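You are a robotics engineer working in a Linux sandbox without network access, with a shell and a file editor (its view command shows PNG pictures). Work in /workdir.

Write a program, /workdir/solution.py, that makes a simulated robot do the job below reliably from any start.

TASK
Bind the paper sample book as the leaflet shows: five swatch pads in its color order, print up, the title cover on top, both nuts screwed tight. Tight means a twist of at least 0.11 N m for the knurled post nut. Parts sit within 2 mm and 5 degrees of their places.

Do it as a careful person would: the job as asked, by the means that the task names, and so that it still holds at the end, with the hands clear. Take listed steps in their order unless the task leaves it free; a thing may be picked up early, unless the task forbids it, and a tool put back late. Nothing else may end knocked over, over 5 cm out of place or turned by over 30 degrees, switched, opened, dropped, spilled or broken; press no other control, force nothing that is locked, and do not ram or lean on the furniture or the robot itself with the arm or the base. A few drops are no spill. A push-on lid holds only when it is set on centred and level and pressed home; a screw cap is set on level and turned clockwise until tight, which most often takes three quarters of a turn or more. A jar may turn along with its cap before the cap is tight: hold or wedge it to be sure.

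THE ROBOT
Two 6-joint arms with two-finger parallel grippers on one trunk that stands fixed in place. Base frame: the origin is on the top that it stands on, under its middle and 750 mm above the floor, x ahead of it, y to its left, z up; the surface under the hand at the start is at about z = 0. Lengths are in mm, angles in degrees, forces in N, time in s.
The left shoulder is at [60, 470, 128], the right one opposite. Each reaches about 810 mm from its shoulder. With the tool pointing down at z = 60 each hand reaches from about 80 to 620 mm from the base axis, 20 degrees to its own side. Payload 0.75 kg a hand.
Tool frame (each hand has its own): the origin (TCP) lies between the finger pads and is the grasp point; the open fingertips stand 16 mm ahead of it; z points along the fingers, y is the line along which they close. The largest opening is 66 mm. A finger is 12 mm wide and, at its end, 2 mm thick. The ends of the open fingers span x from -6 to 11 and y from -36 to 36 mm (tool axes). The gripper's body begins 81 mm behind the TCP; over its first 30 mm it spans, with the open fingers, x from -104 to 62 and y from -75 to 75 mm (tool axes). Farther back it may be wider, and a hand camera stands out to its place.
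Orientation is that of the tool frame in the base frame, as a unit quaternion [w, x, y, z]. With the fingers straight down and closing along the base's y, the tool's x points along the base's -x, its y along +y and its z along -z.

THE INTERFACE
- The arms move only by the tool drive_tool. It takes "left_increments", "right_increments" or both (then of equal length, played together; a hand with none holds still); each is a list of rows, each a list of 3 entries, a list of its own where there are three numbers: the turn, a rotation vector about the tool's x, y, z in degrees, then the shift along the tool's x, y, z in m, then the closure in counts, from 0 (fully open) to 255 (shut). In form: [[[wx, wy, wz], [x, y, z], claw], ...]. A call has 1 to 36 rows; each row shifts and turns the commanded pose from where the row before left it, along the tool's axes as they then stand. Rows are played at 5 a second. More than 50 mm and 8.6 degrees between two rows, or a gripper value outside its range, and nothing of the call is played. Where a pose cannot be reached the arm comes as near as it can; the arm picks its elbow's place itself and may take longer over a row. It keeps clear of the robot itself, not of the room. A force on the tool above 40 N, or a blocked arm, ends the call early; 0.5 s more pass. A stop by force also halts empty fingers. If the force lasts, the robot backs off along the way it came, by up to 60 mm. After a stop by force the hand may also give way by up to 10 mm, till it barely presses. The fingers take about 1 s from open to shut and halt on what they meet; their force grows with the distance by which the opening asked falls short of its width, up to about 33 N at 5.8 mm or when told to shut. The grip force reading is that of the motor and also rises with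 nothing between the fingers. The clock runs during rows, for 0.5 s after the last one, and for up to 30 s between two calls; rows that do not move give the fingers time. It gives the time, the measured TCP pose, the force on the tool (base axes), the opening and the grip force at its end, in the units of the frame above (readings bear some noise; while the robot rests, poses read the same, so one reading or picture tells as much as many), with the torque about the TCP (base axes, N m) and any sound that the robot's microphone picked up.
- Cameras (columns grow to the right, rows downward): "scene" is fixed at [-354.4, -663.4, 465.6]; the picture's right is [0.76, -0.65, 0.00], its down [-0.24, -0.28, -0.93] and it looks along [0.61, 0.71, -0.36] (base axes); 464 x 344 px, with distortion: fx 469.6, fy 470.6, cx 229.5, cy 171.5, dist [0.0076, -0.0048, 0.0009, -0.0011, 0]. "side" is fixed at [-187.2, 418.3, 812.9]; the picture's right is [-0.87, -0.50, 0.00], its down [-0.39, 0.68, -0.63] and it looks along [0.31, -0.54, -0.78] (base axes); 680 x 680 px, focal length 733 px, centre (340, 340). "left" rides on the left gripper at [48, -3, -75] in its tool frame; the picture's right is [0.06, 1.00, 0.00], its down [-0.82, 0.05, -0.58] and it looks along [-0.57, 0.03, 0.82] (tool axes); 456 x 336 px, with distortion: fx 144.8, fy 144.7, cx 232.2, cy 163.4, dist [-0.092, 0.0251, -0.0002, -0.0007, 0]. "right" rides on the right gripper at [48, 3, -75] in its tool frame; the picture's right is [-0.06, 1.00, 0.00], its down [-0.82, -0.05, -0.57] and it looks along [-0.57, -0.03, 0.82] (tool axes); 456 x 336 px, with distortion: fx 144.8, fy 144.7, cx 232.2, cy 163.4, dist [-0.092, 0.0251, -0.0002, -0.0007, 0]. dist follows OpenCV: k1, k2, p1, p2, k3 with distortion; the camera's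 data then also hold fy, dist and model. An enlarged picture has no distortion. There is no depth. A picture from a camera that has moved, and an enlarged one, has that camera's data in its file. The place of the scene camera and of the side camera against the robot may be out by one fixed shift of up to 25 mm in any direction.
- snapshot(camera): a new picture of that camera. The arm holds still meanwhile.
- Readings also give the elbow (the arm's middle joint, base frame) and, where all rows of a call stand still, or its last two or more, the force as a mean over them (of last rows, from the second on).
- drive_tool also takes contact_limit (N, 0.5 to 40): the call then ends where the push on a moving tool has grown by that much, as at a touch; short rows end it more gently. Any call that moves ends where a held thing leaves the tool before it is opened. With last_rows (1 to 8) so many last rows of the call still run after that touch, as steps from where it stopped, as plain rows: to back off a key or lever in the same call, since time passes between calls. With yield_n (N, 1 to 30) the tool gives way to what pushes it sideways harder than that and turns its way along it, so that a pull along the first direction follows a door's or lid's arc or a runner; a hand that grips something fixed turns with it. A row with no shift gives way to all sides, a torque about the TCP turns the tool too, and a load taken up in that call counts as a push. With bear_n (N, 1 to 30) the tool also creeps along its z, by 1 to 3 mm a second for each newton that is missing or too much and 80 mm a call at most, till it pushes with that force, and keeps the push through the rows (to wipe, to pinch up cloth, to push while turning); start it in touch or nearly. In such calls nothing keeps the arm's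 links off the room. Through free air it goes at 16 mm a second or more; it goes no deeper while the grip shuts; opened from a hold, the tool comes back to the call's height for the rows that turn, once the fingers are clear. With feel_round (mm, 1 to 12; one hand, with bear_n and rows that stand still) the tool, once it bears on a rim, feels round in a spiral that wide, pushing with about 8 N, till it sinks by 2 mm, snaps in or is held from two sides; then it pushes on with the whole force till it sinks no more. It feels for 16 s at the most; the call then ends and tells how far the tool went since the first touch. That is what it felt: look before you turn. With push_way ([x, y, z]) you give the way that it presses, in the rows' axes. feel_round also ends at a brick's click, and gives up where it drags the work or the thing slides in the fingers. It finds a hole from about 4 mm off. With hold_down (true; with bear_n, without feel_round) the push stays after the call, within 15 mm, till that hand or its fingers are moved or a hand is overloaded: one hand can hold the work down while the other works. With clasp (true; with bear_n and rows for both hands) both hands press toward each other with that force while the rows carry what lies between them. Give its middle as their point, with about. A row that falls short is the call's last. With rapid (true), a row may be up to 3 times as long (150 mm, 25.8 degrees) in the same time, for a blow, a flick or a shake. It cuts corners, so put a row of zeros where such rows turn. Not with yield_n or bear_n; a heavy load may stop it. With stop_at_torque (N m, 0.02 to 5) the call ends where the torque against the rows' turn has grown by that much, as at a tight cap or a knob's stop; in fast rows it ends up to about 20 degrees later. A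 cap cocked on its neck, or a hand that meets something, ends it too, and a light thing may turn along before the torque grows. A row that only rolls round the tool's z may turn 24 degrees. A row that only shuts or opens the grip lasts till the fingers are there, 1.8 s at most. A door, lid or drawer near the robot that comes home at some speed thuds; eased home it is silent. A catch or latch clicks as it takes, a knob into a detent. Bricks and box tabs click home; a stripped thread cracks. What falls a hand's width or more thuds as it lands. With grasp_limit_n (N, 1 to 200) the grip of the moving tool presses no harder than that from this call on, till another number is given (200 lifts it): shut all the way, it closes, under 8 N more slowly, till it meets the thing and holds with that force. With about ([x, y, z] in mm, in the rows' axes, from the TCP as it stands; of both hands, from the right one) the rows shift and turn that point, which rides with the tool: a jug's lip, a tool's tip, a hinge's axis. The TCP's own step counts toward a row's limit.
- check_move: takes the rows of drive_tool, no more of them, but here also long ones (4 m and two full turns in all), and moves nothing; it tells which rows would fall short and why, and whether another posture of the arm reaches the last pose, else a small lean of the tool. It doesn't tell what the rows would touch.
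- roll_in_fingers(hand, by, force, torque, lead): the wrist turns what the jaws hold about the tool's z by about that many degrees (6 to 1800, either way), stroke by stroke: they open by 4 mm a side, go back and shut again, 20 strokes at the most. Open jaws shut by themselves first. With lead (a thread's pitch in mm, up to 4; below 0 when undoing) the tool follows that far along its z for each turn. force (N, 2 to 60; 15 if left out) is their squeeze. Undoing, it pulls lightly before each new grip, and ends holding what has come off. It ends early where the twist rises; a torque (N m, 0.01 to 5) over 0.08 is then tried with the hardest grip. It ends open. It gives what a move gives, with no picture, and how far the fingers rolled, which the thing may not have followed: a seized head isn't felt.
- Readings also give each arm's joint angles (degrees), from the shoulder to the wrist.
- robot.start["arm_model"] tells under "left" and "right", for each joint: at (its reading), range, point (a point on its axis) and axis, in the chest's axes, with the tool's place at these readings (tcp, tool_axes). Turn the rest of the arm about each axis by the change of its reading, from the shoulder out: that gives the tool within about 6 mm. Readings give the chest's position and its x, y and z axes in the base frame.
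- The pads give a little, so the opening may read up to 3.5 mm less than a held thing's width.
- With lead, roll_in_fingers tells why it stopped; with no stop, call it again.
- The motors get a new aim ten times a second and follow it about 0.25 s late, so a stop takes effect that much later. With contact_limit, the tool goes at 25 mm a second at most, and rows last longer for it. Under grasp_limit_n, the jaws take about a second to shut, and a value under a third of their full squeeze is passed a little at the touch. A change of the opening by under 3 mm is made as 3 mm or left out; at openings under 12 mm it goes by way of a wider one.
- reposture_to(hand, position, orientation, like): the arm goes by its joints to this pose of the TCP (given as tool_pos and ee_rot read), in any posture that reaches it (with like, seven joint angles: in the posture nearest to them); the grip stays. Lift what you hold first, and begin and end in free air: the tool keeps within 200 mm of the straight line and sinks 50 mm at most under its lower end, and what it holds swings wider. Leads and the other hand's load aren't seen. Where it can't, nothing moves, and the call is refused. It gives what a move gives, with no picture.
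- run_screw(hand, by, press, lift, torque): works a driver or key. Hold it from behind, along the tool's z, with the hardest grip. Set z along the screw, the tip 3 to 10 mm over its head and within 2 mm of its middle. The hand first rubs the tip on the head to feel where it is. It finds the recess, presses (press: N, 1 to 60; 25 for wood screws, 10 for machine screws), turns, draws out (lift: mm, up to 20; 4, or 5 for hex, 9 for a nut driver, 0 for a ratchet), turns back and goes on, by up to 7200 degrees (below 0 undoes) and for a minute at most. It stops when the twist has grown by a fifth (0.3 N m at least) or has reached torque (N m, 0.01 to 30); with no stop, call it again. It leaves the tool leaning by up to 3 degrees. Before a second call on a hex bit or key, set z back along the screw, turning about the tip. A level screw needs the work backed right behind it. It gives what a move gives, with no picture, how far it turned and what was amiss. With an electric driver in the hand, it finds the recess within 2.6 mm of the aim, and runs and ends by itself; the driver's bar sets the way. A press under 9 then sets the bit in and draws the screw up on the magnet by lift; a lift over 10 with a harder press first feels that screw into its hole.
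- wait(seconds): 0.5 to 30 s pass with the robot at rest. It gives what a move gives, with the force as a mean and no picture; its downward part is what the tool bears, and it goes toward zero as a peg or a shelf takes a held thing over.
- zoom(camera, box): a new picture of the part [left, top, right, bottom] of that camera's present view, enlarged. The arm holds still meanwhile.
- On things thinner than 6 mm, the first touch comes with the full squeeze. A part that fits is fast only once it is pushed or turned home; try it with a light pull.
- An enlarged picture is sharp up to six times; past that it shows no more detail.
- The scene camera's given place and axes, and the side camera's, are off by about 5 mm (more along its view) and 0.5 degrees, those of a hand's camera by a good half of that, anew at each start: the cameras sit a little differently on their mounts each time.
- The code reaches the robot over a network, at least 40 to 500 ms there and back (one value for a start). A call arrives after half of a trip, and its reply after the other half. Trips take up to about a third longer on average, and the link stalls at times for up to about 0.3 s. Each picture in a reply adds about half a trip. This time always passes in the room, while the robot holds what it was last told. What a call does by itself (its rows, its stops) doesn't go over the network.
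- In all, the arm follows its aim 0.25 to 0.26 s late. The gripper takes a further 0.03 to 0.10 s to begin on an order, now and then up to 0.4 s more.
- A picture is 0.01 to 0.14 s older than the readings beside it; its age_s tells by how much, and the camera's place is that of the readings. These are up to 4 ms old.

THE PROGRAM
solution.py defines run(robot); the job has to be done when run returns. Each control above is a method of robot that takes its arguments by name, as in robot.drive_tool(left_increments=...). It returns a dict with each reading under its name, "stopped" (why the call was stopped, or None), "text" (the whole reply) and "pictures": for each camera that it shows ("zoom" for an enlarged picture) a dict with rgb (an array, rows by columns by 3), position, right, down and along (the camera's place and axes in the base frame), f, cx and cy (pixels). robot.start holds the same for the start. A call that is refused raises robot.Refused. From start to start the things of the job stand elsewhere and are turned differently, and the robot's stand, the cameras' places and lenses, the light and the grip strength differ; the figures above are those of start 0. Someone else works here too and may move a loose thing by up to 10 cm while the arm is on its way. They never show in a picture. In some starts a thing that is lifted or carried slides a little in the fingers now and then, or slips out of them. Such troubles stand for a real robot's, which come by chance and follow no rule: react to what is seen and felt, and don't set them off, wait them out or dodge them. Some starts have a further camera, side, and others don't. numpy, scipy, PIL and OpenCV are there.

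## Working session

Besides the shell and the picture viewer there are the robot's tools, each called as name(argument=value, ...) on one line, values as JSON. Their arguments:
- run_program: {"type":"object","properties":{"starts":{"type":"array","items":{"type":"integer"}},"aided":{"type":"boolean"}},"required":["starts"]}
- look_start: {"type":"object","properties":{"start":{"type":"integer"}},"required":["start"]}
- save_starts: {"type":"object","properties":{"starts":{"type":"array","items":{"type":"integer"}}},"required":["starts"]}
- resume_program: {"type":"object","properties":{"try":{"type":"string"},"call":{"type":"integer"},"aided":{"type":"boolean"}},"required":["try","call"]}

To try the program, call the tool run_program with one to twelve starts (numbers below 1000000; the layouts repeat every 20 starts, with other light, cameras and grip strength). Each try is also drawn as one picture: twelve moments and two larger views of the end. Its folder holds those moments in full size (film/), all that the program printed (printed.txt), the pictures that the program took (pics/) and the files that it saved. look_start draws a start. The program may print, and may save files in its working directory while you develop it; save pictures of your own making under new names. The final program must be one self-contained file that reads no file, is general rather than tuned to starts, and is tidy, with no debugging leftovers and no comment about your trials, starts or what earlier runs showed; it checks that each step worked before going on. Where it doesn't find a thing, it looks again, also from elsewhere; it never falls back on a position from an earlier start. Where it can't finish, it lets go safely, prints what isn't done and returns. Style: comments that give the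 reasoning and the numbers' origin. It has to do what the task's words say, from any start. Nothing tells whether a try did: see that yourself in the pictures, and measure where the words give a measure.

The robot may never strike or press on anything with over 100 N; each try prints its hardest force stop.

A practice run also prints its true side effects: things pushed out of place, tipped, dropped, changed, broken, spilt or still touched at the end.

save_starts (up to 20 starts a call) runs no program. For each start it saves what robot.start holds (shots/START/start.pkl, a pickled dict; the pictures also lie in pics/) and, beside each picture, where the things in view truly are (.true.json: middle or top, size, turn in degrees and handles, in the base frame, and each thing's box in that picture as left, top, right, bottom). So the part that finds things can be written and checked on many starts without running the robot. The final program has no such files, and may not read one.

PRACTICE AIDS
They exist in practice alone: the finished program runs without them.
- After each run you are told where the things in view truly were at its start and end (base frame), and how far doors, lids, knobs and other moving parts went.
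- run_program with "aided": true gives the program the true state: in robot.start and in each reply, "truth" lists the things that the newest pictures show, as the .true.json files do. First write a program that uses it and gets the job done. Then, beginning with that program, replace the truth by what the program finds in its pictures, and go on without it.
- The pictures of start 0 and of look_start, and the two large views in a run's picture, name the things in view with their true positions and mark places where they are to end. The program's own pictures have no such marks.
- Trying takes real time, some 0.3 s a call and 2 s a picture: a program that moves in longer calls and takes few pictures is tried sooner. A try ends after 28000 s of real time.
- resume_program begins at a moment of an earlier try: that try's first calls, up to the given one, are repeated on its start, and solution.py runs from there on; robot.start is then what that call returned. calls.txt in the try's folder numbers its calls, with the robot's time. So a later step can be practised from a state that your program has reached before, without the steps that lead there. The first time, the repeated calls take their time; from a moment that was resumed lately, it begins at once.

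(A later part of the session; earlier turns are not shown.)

```bash
cd /workdir && cat src/a_geom.py src/b_arm.py
```

```text
import cv2
import numpy as np
from scipy.optimize import least_squares
from scipy.spatial.transform import Rotation


# ---------------------------------------------------------------- poses (4 x 4 matrices; mm and degrees)

def pose(position=(0, 0, 0), turn=(0, 0, 0)):
    """A pose from a position and a rotation vector (or a rotation matrix)."""
    T = np.eye(4)
    T[:3, :3] = turn if np.ndim(turn) == 2 else Rotation.from_rotvec(turn, degrees=True).as_matrix()
    T[:3, 3] = position
    return T


def inverse(T):
    return pose(-T[:3, :3].T @ T[:3, 3], T[:3, :3].T)


def apply(T, points):
    return np.asarray(points, float) @ T[:3, :3].T + T[:3, 3]


def turn_of(T):
    return Rotation.from_matrix(T[:3, :3]).as_rotvec(degrees=True)


def difference(A, B):
    """Shift and turn that lead from pose B to pose A, in the axes that both are given in."""
    return np.r_[A[:3, 3] - B[:3, 3], turn_of(A @ inverse(B))]


def heading(T):
    return np.degrees(np.arctan2(T[1, 0], T[0, 0]))


def lean(T):
    """Angle between a thing's z axis and the vertical."""
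    return np.degrees(np.arccos(np.clip(T[2, 2], -1, 1)))


def raised(T, height):
    return pose((0, 0, height)) @ T


def pointing_down(position, yaw, tilt=0):
    """Tool pose with its x axis (the camera's side) toward yaw; a tilt above 0 lifts that side."""
    return pose(position, (0, 0, yaw)) @ pose(turn=(180, 0, 0)) @ pose(turn=(0, tilt, 0))


def unit(v):
    return v / np.linalg.norm(v, axis=-1, keepdims=True)


class Trouble(Exception):
    """A step did not work; the caller may try it another way."""


# ---------------------------------------------------------------- one arm

class Arm:
    """Moves one arm. All poses here are as its motors read them.

    Each joint trails its command by a friction band, and breaks loose in jumps of 0.2 to 0.6 degrees
    (1 to 3 mm at the tool). So the command is set ahead of the goal by the lag that the joint showed
    last, and exact places are reached with a short run-up, on which the joints slide instead of jump.
    """

    JOINTS = [0, 1, 3, 4, 5, 6]                             # the third of the seven readings is no joint
    BAND = np.array([0.16, 1.15, 0.4, 0.12, 0.22, 0.2])     # half the friction band, measured (degrees)
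    SAG = np.array([0, -1.3, -0.3, 0, 0, 0])                # the band's middle, from the arm's weight
    RUN_UP = np.array([0.8, 3.4, 1.8, 1.3, -1.6, 1.5])      # wider than the bands; signs as in a descent
    EASE = [1, 1, 0.65, 0.35, 0.12, 0, 0, 0]                # a run-up, row by row
    SHOULDER = np.arange(6) == 1
    OPENING = 66.0

    def __init__(self, robot, hand):
        self.robot, self.hand = robot, hand
        model = robot.start["arm_model"][hand]
        chest = np.array(robot.start["chest position"])
        self.zero = np.array(model["at"])[self.JOINTS]
        self.limits = np.array(model["range"])[self.JOINTS]
        self.points = np.array(model["point"])[self.JOINTS] + chest
        self.axes = unit(np.array(model["axis"])[self.JOINTS])
        self.tool = pose(np.array(model["tcp"]) + chest,
                         Rotation.from_matrix(np.array(model["tool_axes"]).T).as_matrix())
        self.shoulder = self.points[1]
        self.side = np.sign(self.shoulder[1])
        self.claw = 0
        self.bend = np.zeros(6)             # by so much the joints truly stand off their readings
        self.read(robot.start)
        self.aim = self.q.copy()            # the joints' command, as far as it is known
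        self.middle = np.zeros(6)           # command minus reading in the middle of the friction band

    def read(self, reply):
        w, x, y, z = reply[self.hand + "_ee_rot"]
        self.as_read = pose(reply[self.hand + "_tool_pos"], Rotation.from_quat([x, y, z, w]).as_matrix())
        # The joint readings have only 0.1 degrees (0.9 mm at the tool), the tool's place is finer.
        self.q = self.solve(self.as_read, np.array(reply[self.hand + "_joint angles"])[self.JOINTS], bent=False)
        self.width = reply[self.hand + "_gripper_width"]
        self.force = np.array(reply[self.hand + "_wrist_force"])
        self.reply, self.rested = reply, False

    @property
    def at(self):
        return self.forward(self.q)

    def chain(self, q, bent=True):
        """The tool's pose at these joint angles, and how it changes for a degree of each joint."""
        T, axes, points = np.eye(4), [], []
        turns = Rotation.from_rotvec(self.axes * (q - self.zero)[:, None], degrees=True).as_matrix()
        for axis, point, R in zip(self.axes, self.points, turns):
            axes.append(T[:3, :3] @ axis)
            points.append(apply(T, point))
            T = T @ pose(point - R @ point, R)
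        T = T @ self.tool
        if bent:
            T[:3, :3] = pose(turn=self.bend @ axes)[:3, :3] @ T[:3, :3]
        return T, np.vstack([np.radians(np.cross(axes, T[:3, 3] - points)).T, np.transpose(axes)])

    def forward(self, q, bent=True):
        return self.chain(q, bent)[0]

    def solve(self, T, q, bent=True):
        q = np.array(q, float)
        for _ in range(60):
            now, J = self.chain(q, bent)
            miss = difference(T, now)
            if np.abs(miss).max() < 1e-3:
                break
            step = np.linalg.solve(J.T @ J + 1e-4 * np.eye(6), J.T @ miss)
            q += step / max(1, np.abs(step).max() / 20)
        return q

    def joints_for(self, T):
        """Joint angles for a pose, elbow up, or None if it is out of reach.

        The margins leave room for the friction bands, and keep the elbow off its stretched place."""
        toward = T[:3, 3] - self.shoulder
        swing = -self.side * np.degrees(np.arctan2(toward[1], toward[0]))
        q = np.array([swing, 15, 80, 0, 80, 0])
        q[5] = (turn_of(inverse(self.forward(q)) @ T)[2]) * np.sign(self.axes[5] @ self.tool[:3, 2])
        q = self.solve(T, q)
        q[5] = (q[5] + 180) % 360 - 180
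        margin = np.array([4, 4, 14, 4, 4, 4])
        inside = np.all((q > self.limits[:, 0] + margin) & (q < self.limits[:, 1] - margin))
        return q if inside and np.abs(difference(T, self.forward(q))).max() < 0.1 else None

    def reaches(self, *poses):
        return all(self.joints_for(T) is not None for T in poses)

    def rows(self, path):
        """The rows that take the command through these joint angles, each with the angles at its end."""
        last = self.aim
        for q in path:
            way = difference(self.forward(q), self.forward(last))
            count = 1 + int(max(np.linalg.norm(way[:3]) / 46, np.linalg.norm(way[3:]) / 8))    # a row's limits
            for end in np.linspace(last, q, count + 1)[1:]:
                step = inverse(self.forward(last, bent=False)) @ self.forward(end, bent=False)
                yield [turn_of(step).tolist(), (step[:3, 3] / 1000).tolist(), int(self.claw)], end
                last = end

    def play(self, path, **options):
        """Sends a list of joint commands. Returns why the call was stopped, or None."""
        steps = list(self.rows(path))
        for first in range(0, len(steps), 36):
            rows, ends = zip(*steps[first:first + 36])
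            self.read(self.robot.drive_tool(**{self.hand + "_increments": list(rows)}, **options))
            self.aim = ends[-1]
            if self.reply["stopped"]:
                self.lose_aim()
                return self.reply["stopped"]
        return None

    def play_through(self, path):
        stopped = self.play(path)
        if stopped:
            raise Trouble("the %s arm was stopped: %s" % (self.hand, stopped))

    def lose_aim(self):
        """After a move that the robot ended or made by itself the command is near the reading."""
        self.aim = self.q.copy()
        self.middle = self.SAG.copy()

    def line(self, goal, step):
        """Joint angles along the straight way from here to a pose, starting and ending gently."""
        end = self.joints_for(goal)
        if end is None:
            raise Trouble("the %s arm cannot reach %s" % (self.hand, np.round(goal[:3, 3])))
        way = difference(goal, self.at)
        turn = max(np.abs(end - self.q)[3:].max(), np.linalg.norm(way[3:]))
        count = int(np.ceil(max(np.linalg.norm(way[:3]) / step, turn / 6.5))) + 2
        speed = np.minimum(np.minimum(np.arange(count) + 1, count - np.arange(count)), 2)
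        path = []
        for part in np.cumsum(speed) / speed.sum():
            between = self.q + part * (end - self.q)
            T = self.forward(between)
            T[:3, 3] = goal[:3, 3] - (1 - part) * way[:3]
            path.append(self.solve(T, between))
        return path

    def follow(self, path, **options):
        """Drives along joint angles, each joint's command ahead by its lag; then learns the lags anew."""
        commands, start, last = [], self.q.copy(), self.q
        way = np.clip((self.aim - self.q - self.middle) / self.BAND, -1, 1)
        for q in path:
            way = np.clip(way + (q - last) / 0.1, -1, 1)
            commands.append(q + self.middle + way * self.BAND)
            last = q
        stopped = self.play(commands + commands[-1:], **options)
        if not stopped:
            sliding = (np.abs(way) == 1) & ((self.q - start) * way > 0.5)
            self.middle[sliding] = (self.aim - self.q - way * self.BAND)[sliding]
        return stopped

    def move(self, goal, step=35, **options):
        return self.follow(self.line(goal, step), **options)

    def run_up(self, goal, joints, gain):
        """Backs the chosen joints off and slides them to their goal; learns from what they miss it by.

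        All commands end in the middle of their bands, where the next rows' scatter moves the joints least."""
        side = joints * np.sign(self.RUN_UP) * self.BAND
        rest = np.where(joints, goal, self.q) + self.middle
        self.play_through([rest + side - joints * self.RUN_UP * part for part in self.EASE] + [rest])
        self.middle += gain * joints * (goal - self.q)

    def hover(self, goal, height, points, tolerance):
        """Comes to rest so far over a pose that the shoulder joint alone can bring the tool down to it.

        points (tool frame) are to arrive within the tolerance, sideways. The wrist joints make up for what
        the big joints miss, as their levers are short. Each run-up scatters by about 0.4 mm, so it is
        repeated till one is good. Returns the shoulder's angle at the pose."""
        q = self.solve(goal, self.q)
        above = q + self.SHOULDER * height / self.chain(q)[1][2, 1]

        def misses(wrist=(0, 0, 0)):
            there = self.forward(np.where(self.SHOULDER, q, self.q + np.r_[0, 0, 0, wrist]))
            return (apply(there, points) - apply(goal, points))[:, :2]

        def too_high():
            return np.min(apply(self.at, points)[:, 2] - apply(goal, points)[:, 2]) - height

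        if np.abs(difference(self.forward(above), self.at)).max() > 6:
            self.move(raised(self.forward(above), 10))
        for attempt in range(24):
            gain = max(1 / (1 + attempt), 0.3)
            nudge = least_squares(lambda x: np.r_[misses(x).ravel(), 0.1 * x], np.zeros(3)).x
            if not -1.5 < too_high() < 2.5 or np.abs(nudge).max() > 0.9:
                self.run_up(above, np.ones(6, bool), gain)
            elif np.linalg.norm(misses(), axis=1).max() > tolerance * (1 + attempt / 24):
                need = np.abs(nudge) / [1, 1, 3]        # the last joint's lever is the shortest
                self.run_up(self.q + np.r_[0, 0, 0, nudge], np.r_[0, 0, 0, need] > 0.4 * need.max(), gain)
            else:
                break
        self.note('hover', attempt, np.linalg.norm(misses(), axis=1).max(), too_high())  #DEV
        return q[1]

    def sink(self, angle, further=0.0):
        """Lowers the tool by the shoulder joint alone, in one row, to that angle and so many mm further."""
        angle += self.middle[1] + self.BAND[1] - further / self.chain(self.q)[1][2, 1]
        self.play_through([np.where(self.SHOULDER, angle, self.aim)] * 2)

    def shake_toward(self, goal):
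        """Leans toward a near pose that something may block, while the wrist circles and comes to rest.

        The arm's spring is 0.75 N for each mm that the goal lies beyond the block; the circles are 2 mm wide."""
        q = self.solve(goal, self.q)
        rest = q + self.middle + np.sign(q - self.q) * self.BAND * [0, 1, 1, 0, 0, 0]
        phase = np.radians(72 * np.arange(12))[:, None]
        circles = np.c_[np.zeros((12, 3)), 0.9 * np.cos(phase), 0.9 * np.sin(phase), 1.2 * np.sin(0.7 * phase)]
        self.play_through(rest + circles * np.clip(np.linspace(2, 0, 12), 0, 1)[:, None])

    def level(self, thing):
        """Corrects the bend of the wrist by a thing (tool frame) that is known to lie level."""
        for _ in range(2):
            T, J = self.chain(self.q)
            turn = np.degrees(np.cross((T @ thing)[:3, 2], (0, 0, 1)))
            self.bend[3:5] += np.linalg.lstsq(J[3:5, 3:5], turn[:2], rcond=0.1)[0]

    def grip(self, width, force=None):
        """Sets the opening, or shuts (width 0) with that force."""
        self.claw = round(255 * (1 - width / self.OPENING))
        self.play([self.aim] * 3, **({"grasp_limit_n": force} if force else {}))

    def note(self, *a):  #DEV
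        if hasattr(self.robot, 'calls'): self.robot.note(*a)  #DEV
```

```bash
cd /workdir && cat src/c_see.py
```

```text
# ---------------------------------------------------------------- the things (sizes in mm, measured in enlarged pictures)

# Colours as (log red/green, log green/blue), which shade leaves alone: each in cool light, and in sunshine.
COLOURS = {
    "purple": ((0.24, -0.44), (0.41, -0.30)), "red": ((0.75, 0.05), (0.97, 0.19)),
    "green": ((-0.31, 0.38), (-0.15, 0.51)), "yellow": ((0.12, 0.77), (0.25, 0.94)),
    "orange": ((0.42, 0.57), (0.58, 0.76)), "white": ((-0.01, 0.03), (0.06, 0.09)),
    "navy": ((-0.15, -0.27), (0.0, -0.12)), "wood": ((0.25, 0.11), (0.52, 0.43)),
    "board": ((0.09, 0.19), (0.21, 0.35)), "table": ((0.03, 0.35), (0.19, 0.52)),
}
PAD_COLOURS = ["purple", "red", "green", "yellow", "orange", "white"]

BOARD_TOP = 12.0        # above the table
BATTEN_TOP = 20.0       # where the pads and the title cover lie at first
BACK_TOP = 14.5
POST_HEIGHT = 50.7      # above the back cover
PAD = (146.0, 50.0, 8.0)
COVER = (150.0, 54.0, 3.0)
HOLES = np.array([[48.0, 16.0, 0.0], [-48.0, 16.0, 0.0]])   # from the middle of the printed face; posts alike
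HOLE_RADIUS, POST_RADIUS = 2.9, 2.5
NUT_RADIUS = 8.9
FINGERTIP = 16.0        # ahead of the TCP


def circle(radius, centre=(0, 0, 0), count=24):
    a = np.arange(count) * 2 * np.pi / count
    return np.c_[radius * np.cos(a), radius * np.sin(a), np.zeros(count)] + centre


def slab(size, rounding=3.0, top=(0, 0, 0)):
    """Corner points of a plate with rounded corners, from the middle of its top face."""
    arcs = circle(rounding, count=12) @ pose(turn=(0, 0, 15))[:3, :3]
    face = arcs + np.sign(arcs) * [size[0] / 2 - rounding, size[1] / 2 - rounding, 0] + top
    return np.vstack([face, face - [0, 0, size[2]]])


def rod(radius, bottom, top):
    return np.vstack([circle(radius, bottom, 48), circle(radius, top, 48)])


class Outline:
    """A convex piece of a thing. The fit looks for its silhouette.

    kind: "solid" has the colour inside, "hole" has it outside, "edge" is any sharp step."""

    def __init__(self, corners, colour=None, kind="solid", spacing=4.0):
        self.corners, self.colour, self.kind, self.spacing = np.asarray(corners, float), colour, kind, spacing

    def samples(self, view, T):
        """Points on the silhouette (in the thing's frame), and the outward normals in the picture."""
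        pixels = view.project(apply(T, self.corners))
        hull = cv2.convexHull(pixels.astype(np.float32), returnPoints=False)[:, 0]
        a, b = hull, np.roll(hull, -1)
        along = pixels[b] - pixels[a]
        ends = np.cumsum(np.linalg.norm(along, axis=1))
        count = int(np.clip(ends[-1] / self.spacing, 10, 240))
        way = (np.arange(count) + 0.5) * ends[-1] / count
        k = np.searchsorted(ends, way)
        part = 1 - (ends[k] - way) / np.linalg.norm(along[k], axis=1)
        points = self.corners[a[k]] + part[:, None] * (self.corners[b[k]] - self.corners[a[k]])
        return points, unit(along[k])[:, ::-1] * [1, -1]


def fingers(opening):
    """The fingers' ends in the tool frame: the tip's two corners, and the edges that run back from them."""
    corners = np.array([[9.7, 0, 16], [-0.3, 0, 16], [16.4, 31.8, -32], [-11.7, 0, -51], [0, 50, -55]])
    return [Outline((corners + [0, opening / 2, 0]) * [1, side, 1], "black", spacing=3.0) for side in (-1, 1)]


# The two wooden corners that the back cover lies in, and a post's end from its flat tip down.
NEST = [Outline(slab((31.7, 72.4, 3), 0.3, (68.35 * end, 0, 0.7)), "wood") for end in (-1, 1)]
POST_END = [Outline(circle(1.55), spacing=2.5),
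            Outline(np.vstack([circle(1.55), rod(POST_RADIUS, (0, 0, -7), (0, 0, -1))]), spacing=3.0)]
# A nut's frame: its middle, with z toward the closed end, which is domed by 1 mm.
BORE = np.array([0, 0, -7.0])
NUT = [Outline(np.vstack([rod(NUT_RADIUS, BORE, (0, 0, 6)), circle(6, -BORE)]), "brass", spacing=3.0)]
HALF_TURN = pose(turn=(0, 0, 180))
LABEL = np.array([(x, y, 0) for x in range(-40, 41, 5) for y in (-3, 0, 3)])   # white on the title cover only


class Part:
    """A swatch pad or a cover. Its frame: the middle of the printed face, x along it, y toward the holes."""

    def __init__(self, name, colour, size):
        self.name, self.colour, self.size, self.thickness = name, colour, size, size[2]
        self.body = [Outline(slab(size), colour)]
        self.holes = [Outline(circle(HOLE_RADIUS, hole), colour, "hole", 2.0) for hole in HOLES]


# ---------------------------------------------------------------- pictures

class View:
    """An enlarged picture (it has no distortion), and the pose of its camera."""

    def __init__(self, picture, camera):
        self.camera, self.f, self.centre = camera, picture["f"], np.array([picture["cx"], picture["cy"]])
        self.rgb = cv2.GaussianBlur(picture["rgb"].astype(np.float32), (0, 0), 0.7)
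        self.shape = self.rgb.shape[:2]
        logs = np.log(cv2.GaussianBlur(self.rgb, (0, 0), 0.7) + 8)      # + 8 quiets the grain in the dark
        self.tint = logs[..., :2] - logs[..., 1:]
        self.distance = {}
        for name, ends in COLOURS.items():
            cool, warm = np.float32(ends)
            warmth = np.clip((self.tint - cool) @ (warm - cool) / np.sum((warm - cool) ** 2), 0, 1)
            self.distance[name] = np.linalg.norm(self.tint - cool - warmth[..., None] * (warm - cool), axis=2)
        self.hidden = np.zeros(self.shape, np.uint8)
        self.known = {}

    def project(self, points):
        seen = apply(inverse(self.camera), points)
        return self.f * seen[..., :2] / np.maximum(seen[..., 2:], 1) + self.centre

    def on_plane(self, pixels, plane):
        """Where the rays through these pixels meet the x-y plane of a pose, in that pose's frame."""
        camera = inverse(plane) @ self.camera
        flat = (np.asarray(pixels, float) - self.centre) / self.f
        rays = np.concatenate([flat, np.ones_like(flat[..., :1])], axis=-1) @ camera[:3, :3].T
        return camera[:3, 3] - rays * camera[2, 3] / np.minimum(rays[..., 2:], -0.05)

    def hide(self, points):
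        hull = cv2.convexHull(np.clip(self.project(points), -5000, 5000).astype(np.int32))
        cv2.fillConvexPoly(self.hidden, hull, 1)

    def hide_all_but(self, points):
        window = np.ones_like(self.hidden)
        cv2.fillConvexPoly(window, cv2.convexHull(np.round(self.project(points)).astype(np.int32)), 0)
        self.hidden |= window

    def pick(self, image, pixels):
        x, y = np.moveaxis(np.asarray(pixels, np.float32).reshape(len(pixels), -1, 2), -1, 0)
        values = cv2.remap(image, x, y, cv2.INTER_LINEAR, borderMode=cv2.BORDER_REPLICATE)
        return values.reshape(np.shape(pixels)[:-1] + image.shape[2:])

    def shows(self, pixels, margin=3):
        inside = np.all((pixels > margin) & (pixels < np.array(self.shape[::-1]) - 1 - margin), axis=-1)
        return inside & (self.pick(self.hidden, pixels) == 0)

    def likeness(self, colour):
        """From 0 to 1 for each pixel: whether this is the nearest of the known colours."""
        if colour not in self.known:
            if colour == "black":
                lead = 0.3 * np.log(0.5 * np.median(self.rgb) / (self.rgb.max(axis=2) + 1))
            elif colour == "brass":         # like the yellow paper, but redder, and paler in its gleam
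                lead = np.minimum(self.tint[..., 1] - 0.59, 0.5 * self.tint[..., 1] + 0.05 - self.tint[..., 0])
            else:
                lead = np.min([d for name, d in self.distance.items() if name != colour], 0) - self.distance[colour]
            self.known[colour] = (0.5 + 0.5 * np.tanh(lead / 0.06)).astype(np.float32)
        return self.known[colour]

    def blobs(self, colour, least):
        """The outlines (pixels) of the patches of one colour, largest first."""
        mask = ((self.likeness(colour) > 0.5) & (self.hidden == 0)).astype(np.uint8)
        mask = cv2.morphologyEx(mask, cv2.MORPH_OPEN, np.ones((3, 3), np.uint8))
        found = cv2.findContours(mask, cv2.RETR_EXTERNAL, cv2.CHAIN_APPROX_NONE)[0]
        return [c[:, 0] for c in sorted(found, key=cv2.contourArea, reverse=True) if cv2.contourArea(c) > least]


def find_edges(view, outline, T, reach):
    """Searches so many pixels to either side of a silhouette for the thing's real edge.

    Gives the points that are in view, their normals, the pixels of the edge, and how plain it is."""
    points, normals = outline.samples(view, T)
    pixels = view.project(apply(T, points))
    seen = view.shows(pixels)
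    points, normals, pixels = points[seen], normals[seen], pixels[seen]
    if not len(points):
        return points, normals, pixels, np.zeros(0)
    steps = np.arange(-reach - 3, reach + 3.1, 0.5)
    line = pixels[:, None] + steps[:, None] * normals[:, None]
    aside = normals[:, None, ::-1] * [1, -1]
    rgb = sum(view.pick(view.rgb, line + k * aside) for k in (-1, 0, 1)) / 3
    inner, outer = rgb[:, 4:-8], rgb[:, 8:-4]
    jump = np.linalg.norm(outer - inner, axis=2)
    score = jump / (np.linalg.norm(outer + inner, axis=2) / 2 + 40)
    if outline.kind == "hole":
        score *= inner.sum(axis=2) < outer.sum(axis=2)
    if outline.kind != "edge":
        like = view.pick(view.likeness(outline.colour), line)
        score *= like[:, 12:] if outline.kind == "hole" else like[:, :-12] * (1 - 0.85 * like[:, 12:])
    score *= view.shows(line[:, 6:-6], 1) * np.exp(-0.5 * (steps[6:-6] / reach) ** 2)
    rows, best = np.arange(len(points)), score.argmax(axis=1)
    strength = score[rows, best]
    for _ in range(3):      # the colour tells which edge it is, the steepest place tells where exactly
        best = np.clip(best, 1, jump.shape[1] - 2)
        best += np.argmax([jump[rows, best + k] for k in (-1, 0, 1)], axis=0) - 1
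    best = np.clip(best, 1, jump.shape[1] - 2)
    a, b, c = (jump[rows, best + k] for k in (-1, 0, 1))
    offset = steps[6:-6][best] + np.clip(0.25 * (a - c) / np.minimum(a - 2 * b + c, -1e-6), -0.5, 0.5)
    return points, normals, pixels + offset[:, None] * normals, np.clip(strength / 0.05 - 0.4, 0, 1)


class Fit:
    """The pose at which a thing's outlines lie on the edges in a picture.

    slack: how far the guess may be off, as (mm along x, y, z, degrees about them) in the thing's frame.
    share: the part of the visible outline that has an edge within 1.2 pixels; count: so many points."""

    def __init__(self, view, outlines, guess, slack, reaches=(20, 12, 7, 4, 2.5, 2.5)):
        self.T, self.share, self.count = guess, 0.0, 0
        x, slack = np.zeros(6), np.asarray(slack, float)
        for reach in reaches:
            points, normals, edges, plain = map(np.concatenate, zip(*(find_edges(view, o, self.T, reach) for o in outlines)))
            if plain.sum() < 6:
                self.share, self.count = 0.0, 0
                return

            def misses(x):
                return ((view.project(apply(guess @ pose(x[:3], x[3:]), points)) - edges) * normals).sum(axis=1)

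            scale = max(reach / 4, 0.5)
            miss = misses(x)
            J = np.transpose([(misses(x + 1e-3 * e) - miss) / 1e-3 for e in np.eye(6)])
            for soft in (3, 2, 1, 1):       # stray edges count less and less
                weight = plain / (1 + (miss / (soft * scale)) ** 2) ** 2 / (2 * scale) ** 2
                x = x - np.linalg.solve(J.T @ (J * weight[:, None]) + np.diag(slack ** -2.0),
                                        J.T @ (weight * miss) + x / slack ** 2)
                miss = misses(x)
            self.T = guess @ pose(x[:3], x[3:])
            self.count = int(np.sum((np.abs(miss) < 1.2) & (plain > 0.2)))
            self.share = self.count / len(points)


def share_on_edges(view, outlines, T, within=1.5):
    """How much of these outlines is seen where this pose puts them (0 if they are out of view)."""
    points, normals, edges, plain = map(np.concatenate, zip(*(find_edges(view, o, T, 3) for o in outlines)))
    if len(points) < 6:
        return 0.0
    return np.mean((np.linalg.norm(view.project(apply(T, points)) - edges, axis=1) < within) & (plain > 0.2))


def search(view, outlines, T, reach):
    """Tries every shift of some outlines in the picture, up to so many pixels; for small shiny things.

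    Gives the best shift, and from 0 to 1 how much of the outlines then lies on edges that run their way."""
    points, normals = map(np.concatenate, zip(*(o.samples(view, T) for o in outlines)))
    logs = np.log(cv2.GaussianBlur(view.rgb, (0, 0), 1.0) + 20)
    slopes = [cv2.Sobel(logs, cv2.CV_32F, *order) / 8 for order in ((1, 0), (0, 1))]
    steps = np.arange(-reach, reach + 1)
    shifts = np.stack(np.meshgrid(steps, steps), axis=-1).reshape(-1, 2)
    pixels = view.project(apply(T, points))[:, None] + shifts
    gx, gy = (view.pick(slope, pixels) for slope in slopes)
    nx, ny = normals.T[..., None, None]
    across, along = np.linalg.norm(gx * nx + gy * ny, axis=2), np.linalg.norm(gx * ny - gy * nx, axis=2)
    clear = np.maximum(across - along, 0) * view.shows(pixels)
    score = np.mean(clear / (clear + 0.05), axis=0)
    return shifts[score.argmax()], score.max()


def patches(view, colour, height, least=40):
    """For each patch of a colour, taken to lie level at that height: its pose, length, width, and area."""
    level, found = pose((0, 0, height)), []
    for blob in view.blobs(colour, least):
        flat = view.on_plane(blob, level)[:, :2].astype(np.float32)
        middle, (a, b), angle = cv2.minAreaRect(flat)
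        T = pose((*middle, height), (0, 0, angle if a > b else angle + 90))
        found.append((T, max(a, b), min(a, b), cv2.contourArea(flat)))
    return found


def find_slabs(view, colour, outlines, height):
    """Fits a pad or cover to each large patch of its colour; the best fits come first.

    A patch may be cut off by a finger or the picture's border, so each of its ends is tried as the true one."""
    fits = []
    for T, length, width, area in patches(view, colour, height)[:3]:
        if 0.3 < area / (PAD[0] * PAD[1]) < 2.5:
            spare = (PAD[0] - length) / 2
            for shift in (0, spare, -spare) if abs(spare) > 8 else (0,):
                fit = Fit(view, outlines, T @ pose((shift, 0, 0)), [15, 15, 15, 6, 6, 10])
                if fit.share > 0.45 and fit.count > 25 and abs(fit.T[2, 3] - height) < 30:
                    fits.append(fit)
    return sorted(fits, key=lambda fit: -fit.count * fit.share)


def find_part(view, part, height):
    """The pose of a part that lies in view, or None; and whether its holes were plain to see."""
    for fit in find_slabs(view, part.colour, part.body, height):
        label = 1 - view.pick(view.likeness("navy"), view.project(apply(fit.T, LABEL))).mean()
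        if fit.share > 0.65 and (part.colour != "navy" or label > 0.4):
            sides = [(darkness_of_holes(view, T), i, T) for i, T in enumerate((fit.T, fit.T @ HALF_TURN))]
            (less, _, _), (more, _, T) = sorted(sides)
            return T, more - less > 0.15
    return None, False


def darkness_of_holes(view, T):
    """By how much the places of the holes are darker than the paper round them (log)."""
    spots = apply(T, [np.vstack([circle(1.0, hole, 8), circle(6.0, hole, 8)]) for hole in HOLES])
    pixels = view.project(spots)
    light = np.log(view.pick(view.rgb, pixels).sum(axis=2) + 24)
    dark = np.median(light[:, 8:], axis=1) - light[:, :8].mean(axis=1)
    return np.sum(dark * view.shows(pixels).all(axis=1))


def find_back_cover(view):
    """The back cover's pose in its nest, or None. The posts tell which way round it lies."""
    posts = [Outline(rod(POST_RADIUS, hole, hole + [0, 0, POST_HEIGHT]), spacing=2.0) for hole in HOLES]
    for fit in find_slabs(view, "navy", NEST, BACK_TOP):
        if view.pick(view.likeness("navy"), view.project(apply(fit.T, LABEL))).mean() > 0.7:
            return max((fit.T, fit.T @ HALF_TURN), key=lambda T: search(view, posts, T, 3)[1])
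    return None


def spot_nuts(view, height=13):
    """Where brass patches of a nut's size are, taken to be at that height (between table and board)."""
    found = []
    for blob in view.blobs("brass", 20):
        hull = cv2.moments(cv2.convexHull(blob))
        place = view.on_plane([hull["m10"] / hull["m00"], hull["m01"] / hull["m00"]], pose((0, 0, height)))
        place[2] = height
        radius = np.sqrt(hull["m00"] / np.pi) * apply(inverse(view.camera), place)[2] / view.f
        if 0.7 < radius / NUT_RADIUS < 1.7:
            found.append(place)
    return found


def fit_nut(view, place):
    """The pose of the nut near a place, standing or lying, or None. Its ends aren't told apart here."""
    fits = []
    for spot in sorted(spot_nuts(view, place[2]), key=lambda spot: np.linalg.norm(spot - place))[:1]:
        for height in place[2] + np.array([-6, 6]):
            middle = np.r_[view.on_plane(view.project(spot), pose((0, 0, height)))[:2], height]
            fits.append(Fit(view, NUT, pose(middle), [5, 5, 10, 6, 6, 0.01]))
            for yaw in range(0, 180, 30):
                lying = pose(middle, (0, 0, yaw)) @ pose(turn=(0, 90, 0))
                fits.append(Fit(view, NUT, lying, [10, 5, 5, 20, 6, 0.01]))
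    best = max(fits, key=lambda fit: fit.share, default=None)
    P('   nutfits', [round(f.share, 2) for f in fits])  #DEV
    return best.T if best and best.share > 0.6 else None
```

```bash
cd /workdir && cat src/d_hand.py src/e_book.py
```

```text
# ---------------------------------------------------------------- a hand with its camera

class Hand(Arm):
    """Things are measured in the tool frame and at close range, where the arm's own errors drop out."""

    NEAR = (70, 0, 396, 240)        # the part of the picture that shows a whole pad, in the fingers or under them

    CLEAR = 115.0                   # the TCP's height: posts 65, fingertips 16, sag and a pivoted load 34

    def __init__(self, robot, hand):
        super().__init__(robot, hand)
        picture = robot.start["pictures"][hand]
        axes = Rotation.from_matrix(np.transpose([picture["right"], picture["down"], picture["along"]]))
        self.mount = inverse(self.as_read) @ pose(picture["position"], axes.as_matrix())
        self.mount_known = False
        self.lens = picture

    def look(self, box=NEAR, tag=None):
        """An enlarged picture, with the fingers masked out."""
        if not self.rested:
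            self.read(self.robot.wait(seconds=0.5))
            self.rested = True
        self.note(tag, self.q.copy(), self.bend.copy(), self.mount.copy(), self.width)  #DEV
        picture = self.robot.zoom(camera=self.hand, box=list(box))["pictures"]["zoom"]
        if not self.mount_known:
            # The camera sits some 3 mm off its given place; its own fingers show by how much.
            fit = Fit(View(picture, self.mount), fingers(self.width), np.eye(4), [3, 3, 3, 0.01, 0.01, 0.01])
            if fit.share > 0.8 and fit.count > 100:
                self.mount, self.mount_known = inverse(fit.T) @ self.mount, True
        view = View(picture, self.at @ self.mount)
        margin = 1.5 if self.mount_known else 6
        for finger in fingers(self.width - 2 * margin):
            view.hide(apply(self.at, finger.corners + [margin, 0, margin]))
        return view

    def look_closely(self, point, tag=None):
        """The sharpest enlargement (six times) round a point."""
        lens, seen = self.lens, apply(inverse(self.at @ self.mount), point)
        flat = seen[:2] / seen[2]
        flat *= 1 + np.polyval([0.025, -0.092, 0], flat @ flat)     # the lens's k2 and k1
        size = np.array(lens["rgb"].shape[1::-1])
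        corner = np.clip(lens["f"] * flat + [lens["cx"], lens["cy"]] - size / 12, 0, size * 5 / 6)
        return self.look(np.round(np.r_[corner, corner + size / 6]).astype(int).tolist(), tag)

    def levelled(self, T):
        """Takes a measured thing to lie level, which shows the wrist's bend; gives the thing's pose anew."""
        thing = inverse(self.at) @ T
        self.level(thing)
        return self.at @ thing

    def holding(self, part, guess):
        """The pose of a part in the fingers (tool frame); it may have slid or pivoted since the guess."""
        if self.width > part.size[1] - 4:
            view = self.look(tag='held')
            for slid in ((0, 0), (8, 0), (-8, 0), (0, 12), (0, -12), (0, 25), (0, -25)):
                start = self.at @ pose((slid[0], 0, 0)) @ guess @ pose(turn=(0, slid[1], 0))
                fit = Fit(view, part.body, start, [5, 2, 4, 2, 6, 2])
                fit = Fit(view, part.body + part.holes, fit.T, [3] * 6, (7, 4, 2.5, 2.5))
                if fit.share > 0.7 and share_on_edges(view, part.holes, fit.T) > 0.4:
                    P('    held', fit.share, difference(inverse(self.at) @ fit.T, guess), self.width)  #DEV
                    return inverse(self.at) @ fit.T
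        raise Trouble("the %s is not in the fingers" % part.name)

    def travel(self, goal):
        """Goes to a pose; further sideways only at a height where the fingers and their load clear the posts."""
        here = self.at
        way = difference(goal, here)
        if np.linalg.norm(way[:2]) > 12 or abs(way[5]) > 10:
            if here[2, 3] < self.CLEAR - 12:
                self.move(raised(here, self.CLEAR - here[2, 3]), step=20)
            if goal[2, 3] < self.CLEAR - 12:
                self.move(raised(goal, self.CLEAR - goal[2, 3]))
        self.move(goal, step=35 if self.at[2, 3] > 150 or np.linalg.norm(way[:2]) > 12 else 15)

    def park(self):
        self.travel(pointing_down((270, 270 * self.side, 230), 90 * self.side))


# ---------------------------------------------------------------- the book

class Book:
    """The back cover and what lies on it. Its frame is the back cover's, like that of a part."""

    def __init__(self, sighting):
        self.parts, self.sighting = [], sighting
        self.measured = {}      # for each hand: the pose as that hand finds it, and the hand's bend there

    @property
    def height(self):
        return sum(part.thickness for part in self.parts)

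    def pose_for(self, hand):
        if hand not in self.measured:
            return self.sighting
        T, bend = self.measured[hand]
        hand.bend = bend.copy()
        return T

    def grasp(self, hand):
        """The tool's pose in a part's frame: across its middle, the camera toward the arm's own side.

        The fingertips reach 8 mm down: to the underside of a pad, and 3 mm short of the board for the
        thin cover. The fingers' middle is 2.5 mm off the TCP."""
        toward_arm = self.sighting[:3, 0] @ (hand.shoulder - self.sighting[:3, 3]) > 0
        return pose((0, 0, FINGERTIP - 8), (0, 0, 0 if toward_arm else 180)) @ pose((-2.5, 0, 0), (180, 0, 0))

    def look_at(self, hand):
        """Brings the empty hand to where it will hold the next part over the posts, and looks down."""
        for extra in (0,) if hand in self.measured else (35, 0):
            T = self.pose_for(hand)
            hand.travel(T @ pose((0, 0, POST_HEIGHT + 17 + extra)) @ self.grasp(hand))
            view = hand.look(tag='stack')
            if hand not in self.measured:
                self.sight(hand, view)
        return view

    def sight(self, hand, view):
        if self.parts:
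            top = self.parts[-1]
            fits = find_slabs(view, top.colour, top.body, BACK_TOP + self.height)
            seen = [T @ pose((0, 0, -self.height)) for fit in fits[:1] for T in (fit.T, fit.T @ HALF_TURN)]
        else:
            seen = [find_back_cover(view)]
        for T in seen:
            if T is not None and T[:3, 0] @ self.sighting[:3, 0] > 0:
                self.measured[hand] = hand.levelled(T), hand.bend.copy()
                return
        raise Trouble("the book is not where it was seen")

    def measure(self, hand, view):
        """Finds the book's pose anew: height and lean from its top, place and heading from the posts' tips."""
        # A single pad is hard to tell from the back cover's rim round it, but it leaves the nest in view.
        outlines, height = (self.parts[-1].body, self.height) if len(self.parts) > 1 else (NEST, 0)
        fit = Fit(view, outlines, self.pose_for(hand) @ pose((0, 0, height)), [5, 5, 3, 2, 2, 3])
        if fit.share < 0.5:
            raise Trouble("the top of the book does not look as it should")
        ends = hand.levelled(fit.T) @ pose((0, 0, POST_HEIGHT - height))
        tips = np.array([self.find_tip(hand, ends, hole) for hole in HOLES])
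        # The tips are 96 mm apart; that tells how far along their lines of sight they lie.
        camera = apply(inverse(ends), (hand.at @ hand.mount)[:3, 3])
        tips = camera + (tips - camera) * 96 / np.linalg.norm(tips[0] - tips[1])
        x, y, _ = tips[0] - tips[1]
        change = pose(tips.mean(axis=0), (0, 0, np.degrees(np.arctan2(y, x)))) @ pose(-HOLES.mean(axis=0))
        P('  book', fit.share, difference(change, np.eye(4)), hand.bend[3:5])  #DEV
        if np.abs(difference(change, np.eye(4))).max() > 3:
            raise Trouble("the posts do not stand where the top of the book puts them")
        self.measured[hand] = ends @ change @ pose((0, 0, -POST_HEIGHT)), hand.bend.copy()

    @staticmethod
    def find_tip(hand, ends, hole):
        view = hand.look_closely(apply(ends, hole), 'post')
        shift, score = search(view, POST_END, ends @ pose(hole), 26)
        if score < 0.35:
            raise Trouble("a post's tip is not to be seen")
        return view.on_plane(view.project(apply(ends, hole)) + shift, ends)

    def tip_through_hole(self, hand, part, held, T):
        """How far the near post truly is from where pose T has it; the load bends the wrist by 0.7 mm or so."""
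        hole = max(HOLES, key=lambda hole: apply(held, hole)[0])
        view = hand.look_closely(apply(hand.at @ held, hole), 'through')
        for depth in (0, part.thickness):       # only what shows through both ends of the hole counts
            view.hide_all_but(apply(hand.at @ held, circle(HOLE_RADIUS - 0.35, hole - [0, 0, depth])))
        tip = T @ pose(hole + [0, 0, POST_HEIGHT])
        shift, score = search(view, POST_END, tip, 16)
        off = tip[:3, :3] @ view.on_plane(view.project(tip[:3, 3]) + shift, tip)
        hand.note('model', pose(off) @ T, hand.at @ held, int(hole[0] < 0), part.thickness)  #DEV
        P('  through', score, off)  #DEV
        return off if score > 0.1 else np.zeros(3)

    def thread(self, hand, part, held):
        """Sets a held part on both posts. Returns its pose in the fingers."""
        T, mouths = self.pose_for(hand), HOLES - [0, 0, part.thickness]
        on_tips = pose((0, 0, POST_HEIGHT + part.thickness))
        hand.travel(raised(T @ on_tips @ inverse(held), 25))
        for _ in range(3):
            held = hand.holding(part, held)
            # The chamfer takes a hole that is up to 1.4 mm off.
            hand.hover(T @ on_tips @ inverse(held), 4, apply(held, mouths), 1.0)
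            held = hand.holding(part, held)
            T = pose(self.tip_through_hole(hand, part, held, T)) @ T
            angle = hand.hover(T @ on_tips @ inverse(held), 4, apply(held, mouths), 0.45)
            hand.sink(angle, 6)
            held = hand.holding(part, held)
            depths = POST_HEIGHT - apply(inverse(T) @ hand.at @ held, mouths)[:, 2]
            P('  sunk', depths, difference(inverse(T) @ hand.at @ held, on_tips))  #DEV
            if depths.min() > 2.0:
                self.measured[hand] = T, hand.bend.copy()
                return held
            hand.move(raised(hand.at, 20))
        raise Trouble("the holes of the %s missed the posts" % part.name)

    def lower(self, hand, part, held):
        """Brings a threaded part down and lets go.

        The holes' rims can catch where the thread ends, and a hard push then wedges the part; so it goes
        in steps of 7 mm, which push with about 5 N, and is shaken on the way."""
        place, stalls = self.pose_for(hand) @ pose((0, 0, self.height + part.thickness)), 0
        while stalls < 4:
            goal = place @ inverse(held)
            gap = (hand.at - goal)[2, 3]
            if gap < 0.5 or (gap < 2 and stalls):
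                break
            hand.shake_toward(raised(goal, gap - 7))
            P('    step', gap, difference(hand.at, goal), hand.force)  #DEV
            if (hand.at - goal)[2, 3] > gap - 2:
                stalls += 1
                held = hand.holding(part, held)
        held = hand.holding(part, held)  #DEV
        P('  down', difference(hand.at @ held, place), hand.force)  #DEV
        hand.grip(hand.OPENING)

    def seat(self, hand, part):
        """Checks that a part lies flat on the one below; where it hangs on the posts, pushes it down."""
        place = pose((0, 0, self.height + part.thickness))
        for _ in range(4):
            view = self.look_at(hand)
            T = self.pose_for(hand)
            fits = [Fit(view, part.body, T @ raised(place, gap), [2, 2, 10, 4, 4, 1])
                    for gap in np.arange(0, POST_HEIGHT - self.height, 10)]
            fit = max(fits, key=lambda fit: fit.share)
            off = apply(inverse(T @ place) @ fit.T, HOLES) - HOLES
            P('  seat', fit.share, off.ravel(), difference(fit.T, T @ place)[3:])  #DEV
            if fit.share < 0.6 or np.abs(off[:, :2]).max() > 5:
                raise Trouble("the %s is not on the posts" % part.name)
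            if off[:, 2].max() < (2 if self.parts else 4.5):
                self.parts.append(part)
                return self.measure(hand, view)
            # A push between the posts, nearer to the higher end, lets a wedged part go.
            spot = T @ place @ pose((np.clip(6 * (off[0, 2] - off[1, 2]), -22, 22), HOLES[0, 1] - 2, 0))
            press = spot @ pose((0, 0, FINGERTIP), self.grasp(hand)[:3, :3]) @ pose((-4.7, 0, 0))
            hand.travel(raised(press, POST_HEIGHT + 10 - place[2, 3]))
            hand.grip(0)
            hand.move(raised(press, -8), step=8)
            P('  pressed', difference(hand.at, press), hand.force)  #DEV
            hand.move(raised(press, POST_HEIGHT + 10 - place[2, 3]), step=15)
            hand.grip(hand.OPENING)
        raise Trouble("the %s hangs on the posts" % part.name)
```

```bash
cd /workdir && cat src/x7.py; cat src/dev.py; cat src/x8.py
```

```text
FORCE=25
def pick(hand,part,T,G):
    for k in range(5):
        hand.travel(raised(T@G,52))
        view=hand.look(tag='part')
        new,sure=find_part(view,part,T[2,3])
        if new is None: raise Trouble('lost')
        if sure: new=hand.levelled(Fit(view,part.body+part.holes,new,[3]*6,(4,2.5,2.5)).T)
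        d=difference(new,T);T=new;P('  part',d,sure)
        if sure and np.linalg.norm(d[:2])<14 and abs(d[5])<10: break
    hand.sink(hand.hover(T@G,14,np.array([[48.,0,0],[-48,0,0]]),1.5))
    hand.grip(0,FORCE);held=inverse(hand.at)@T;P('  grip',difference(hand.at,T@G),hand.reply[hand.hand+'_grip_force'],hand.width)
    hand.move(raised(hand.at,hand.CLEAR-hand.at[2,3]),step=15)
    return held
def nut(a,book,p,hole,force):
    T=book.pose_for(a);yaw=heading(T)-90
    # the post, in the posture for screwing
    R=(T@book.grasp(a))[:3,:3]
    a.travel(pose(apply(T,hole+[0,0,POST_HEIGHT+19+24]),R))
    top=book.parts[-1];fit=Fit(a.look(tag='top'),top.body,T@pose((0,0,book.height)),[5,5,4,2,2,3])
    ends=a.levelled(fit.T)@pose((0,0,POST_HEIGHT-book.height));tip=ends@pose(book.find_tip(a,ends,hole));bend=a.bend.copy()
    R=(ends@book.grasp(a))[:3,:3]
    P('  post',fit.share,tip[:3,3]-apply(T,hole+[0,0,POST_HEIGHT]),bend[3:5])
    for attempt in range(3):
        for k in range(5):
            a.travel(pointing_down(p+[0,0,55],yaw))
            S=spot_nuts(a.look(tag='nutwide'),p[2])
            if not S: a.travel(pointing_down((150,p[1],190),yaw));S=spot_nuts(a.look(tag='nutwide'),p[2])
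            new=min(S,key=lambda s:np.linalg.norm(s-p));d=np.linalg.norm((new-p)[:2]);p=new
            if d<10: break
        N=fit_nut(a.look_closely(p,'nut'),p);P('  nut',N[:3,3],N[:3,2])
        if lean(N)>30: return
        a.grip(38)
        G=pointing_down(N[:3,3]+[0,0,12],yaw)@pose((-1,0,0))
        a.sink(a.hover(G,18,np.array([[0,0,12.]]),1.0))
        a.grip(0,25);held=inverse(a.at)@N;P('  grip',a.width,held[:3,3])
        a.move(raised(a.at,a.CLEAR-a.at[2,3]),step=15)
        if a.width>10: break
        a.grip(66)
    a.bend=bend
    def goal(): return pose(tip[:3,3],R)@pose(-apply(held,BORE))
    def see(tag):
        f=Fit(a.look_closely(apply(a.at@held,[0,0,0]),tag),NUT,a.at@held,[3,3,4,4,4,.01]);P('  '+tag,f.share,apply(inverse(tip)@f.T,BORE),(inverse(a.at)@f.T)[:3,3],lean(f.T));return inverse(a.at)@f.T
    a.travel(raised(goal(),30))
    held=see('heldnut')
    a.hover(goal(),26,apply(held,[BORE]),1.0)
    off=book.find_tip(a,tip,np.zeros(3));P('  tip',off);tip=tip@pose(off)
    ang=a.hover(goal(),4,apply(held,[BORE]),.5)
    a.sink(ang,5);P('  sunk',difference(a.at,goal()),a.force)
    a.shake_toward(raised(goal(),-7));P('  shaken',difference(a.at,goal()),a.force)
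    held=see('onpost')
    ROLL=np.r_[0,0,0,0,0,np.sign(a.axes[5]@a.tool[:3,2])]
    def roll(by,step=20,**o):
        n=int(np.ceil(abs(by)/step));rows=[[[0,0,by/n],[0,0,0],a.claw]]*n;q0=a.q[5]
        a.read(a.robot.drive_tool(**{a.hand+'_increments':rows},**o));a.aim=a.aim+ROLL*by
        if a.reply['stopped']: P('  STOP',a.reply['stopped']);a.lose_aim()
        if by>0: P('  roll',by,a.q[5]-q0,'lag',a.aim[5]-a.q[5],'M',a.reply[a.hand+'_moment'],a.force,a.width,a.reply[a.hand+'_grip_force'],(a.at-tip)[:3,3],[l for l in a.reply['text'].split('\n') if 'sound' in l or 'hear' in l])
        return a.reply['stopped']
    roll(120,15)
    a.grip(30);held=see('turned')
    for k in range(22):
        station=pose(tip[:3,3]+[0,0,FINGERTIP-7.7+3],R)@pose(turn=(0,0,-30))
        a.aim=a.aim+ROLL*0;roll(difference(station,a.at)[5]*-1)
        held=see('open');c=(a.at@held)[:3,3];station[:2,3]=c[:2]
        a.hover(station,0,np.array([[0,0,12.]]),.9)
        a.grip(0,force)
        if roll(150,10,stop_at_torque=.12): break
        a.grip(30)
    for k in range(6): roll(4,2)
    a.grip(30);held=see('end')
    a.grip(45);a.move(raised(a.at,50),step=15);a.grip(66);a.look(tag='done')
def run(robot):
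    H={h:Hand(robot,h) for h in('left','right')}
    truth={t['name']:t for t in robot.start['truth']}
    nuts=[np.array(t['centre']) for t in robot.start['truth'] if 'nut' in t['name']]
    def tp(n,z=None):
        t=truth[n];return pose((*t['centre'][:2],z or t['foot_top_z'][1]),(0,0,t['yaw']))
    for a in H.values(): a.park();a.look(tag='survey')
    book=Book(tp('back cover',15));last=None
    for name,h in(('purple','left'),('green','left'),('yellow','right'),('orange','right'),('red','left'),('title','right')):
        a=H[h];P(name,a.reply['clock'])
        if last is not a:
            if last: last.park()
            book.measure(a,book.look_at(a))
        last=a
        part=Part(name,'navy',COVER) if name=='title' else Part(name,name,PAD)
        held=pick(a,part,tp('title cover' if name=='title' else name+' swatch pad'),book.grasp(a))
        held=book.thread(a,part,held)
        book.lower(a,part,held)
        book.seat(a,part)
    for p,hole,tq in zip(nuts,HOLES,(12,18)): nut(a,book,p,hole,tq)
    a.park()


import pickle as _pickle
_calls=[]
class _Log:
    def __init__(s, robot):
        s._r = robot; s.start = robot.start; s.Refused = robot.Refused; s.calls = _calls
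    def __getattr__(s, name):
        def call(**k):
            try:
                r = getattr(s._r, name)(**k)
            except s.Refused as e:
                s.calls.append((name, k, str(e))); raise
            s.calls.append((name, k, r)); return r
        return call
    def note(s, *a):
        s.calls.append(('note', a, None))
        if a[0]=='hover': P('    hover',*a[1:])
_run = run
def run(robot):
    log = _Log(robot)
    try:
        _run(log)
    finally:
        open('trace.txt','w').write('\n'.join(_out)+'\n')
        _pickle.dump(dict(start=robot.start, calls=log.calls), open('log.pkl', 'wb'))
np.set_printoptions(suppress=True,linewidth=200)
_out=[]
def P(*a): _out.append('%4d '%len(_calls)+' '.join(str(np.round(x,2) if isinstance(x,(np.ndarray,float,np.floating)) else x) for x in a))
def run(robot):
    H={h:Hand(robot,h) for h in('left','right')}
    for a in H.values(): a.park()
    a=H['right'];a.travel(pointing_down((180,-130,150),183));shown=0
    for p in((89,-40),(85,-65),(70,-20),(100,0),(58,-100),(155,-41)):
        out=[]
        for yaw,tilt in((183,0),(183,15),(213,0),(153,0),(123,0),(93,0),(-87,0),(-57,0),(3,0)):
            res=''
            for z in(75,19):
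                step=inverse(a.forward(a.aim,False))@pointing_down((*p,z),yaw,tilt)
                r=robot.check_move(right_increments=[[turn_of(step).tolist(),(step[:3,3]/1000).tolist(),108]])
                import re
                m=re.search(r'short by ([\d.]+) mm and ([\d.]+)',r['text']);res+=' '+(m.group(1) if m else 'ok')
                if shown<1 or m and shown<3: P({k:v for k,v in r.items()});shown+=1
            out.append('%d/%d:%s'%(yaw,tilt,res))
        P(p,' | '.join(out))
    a.travel(pointing_down((150,-200,40),183))
    for c in('scene','left'): robot.zoom(camera=c,box=[130,60,330,210] if c=='scene' else [0,0,456,336])
    robot.note('leaf')
    a.park()
```

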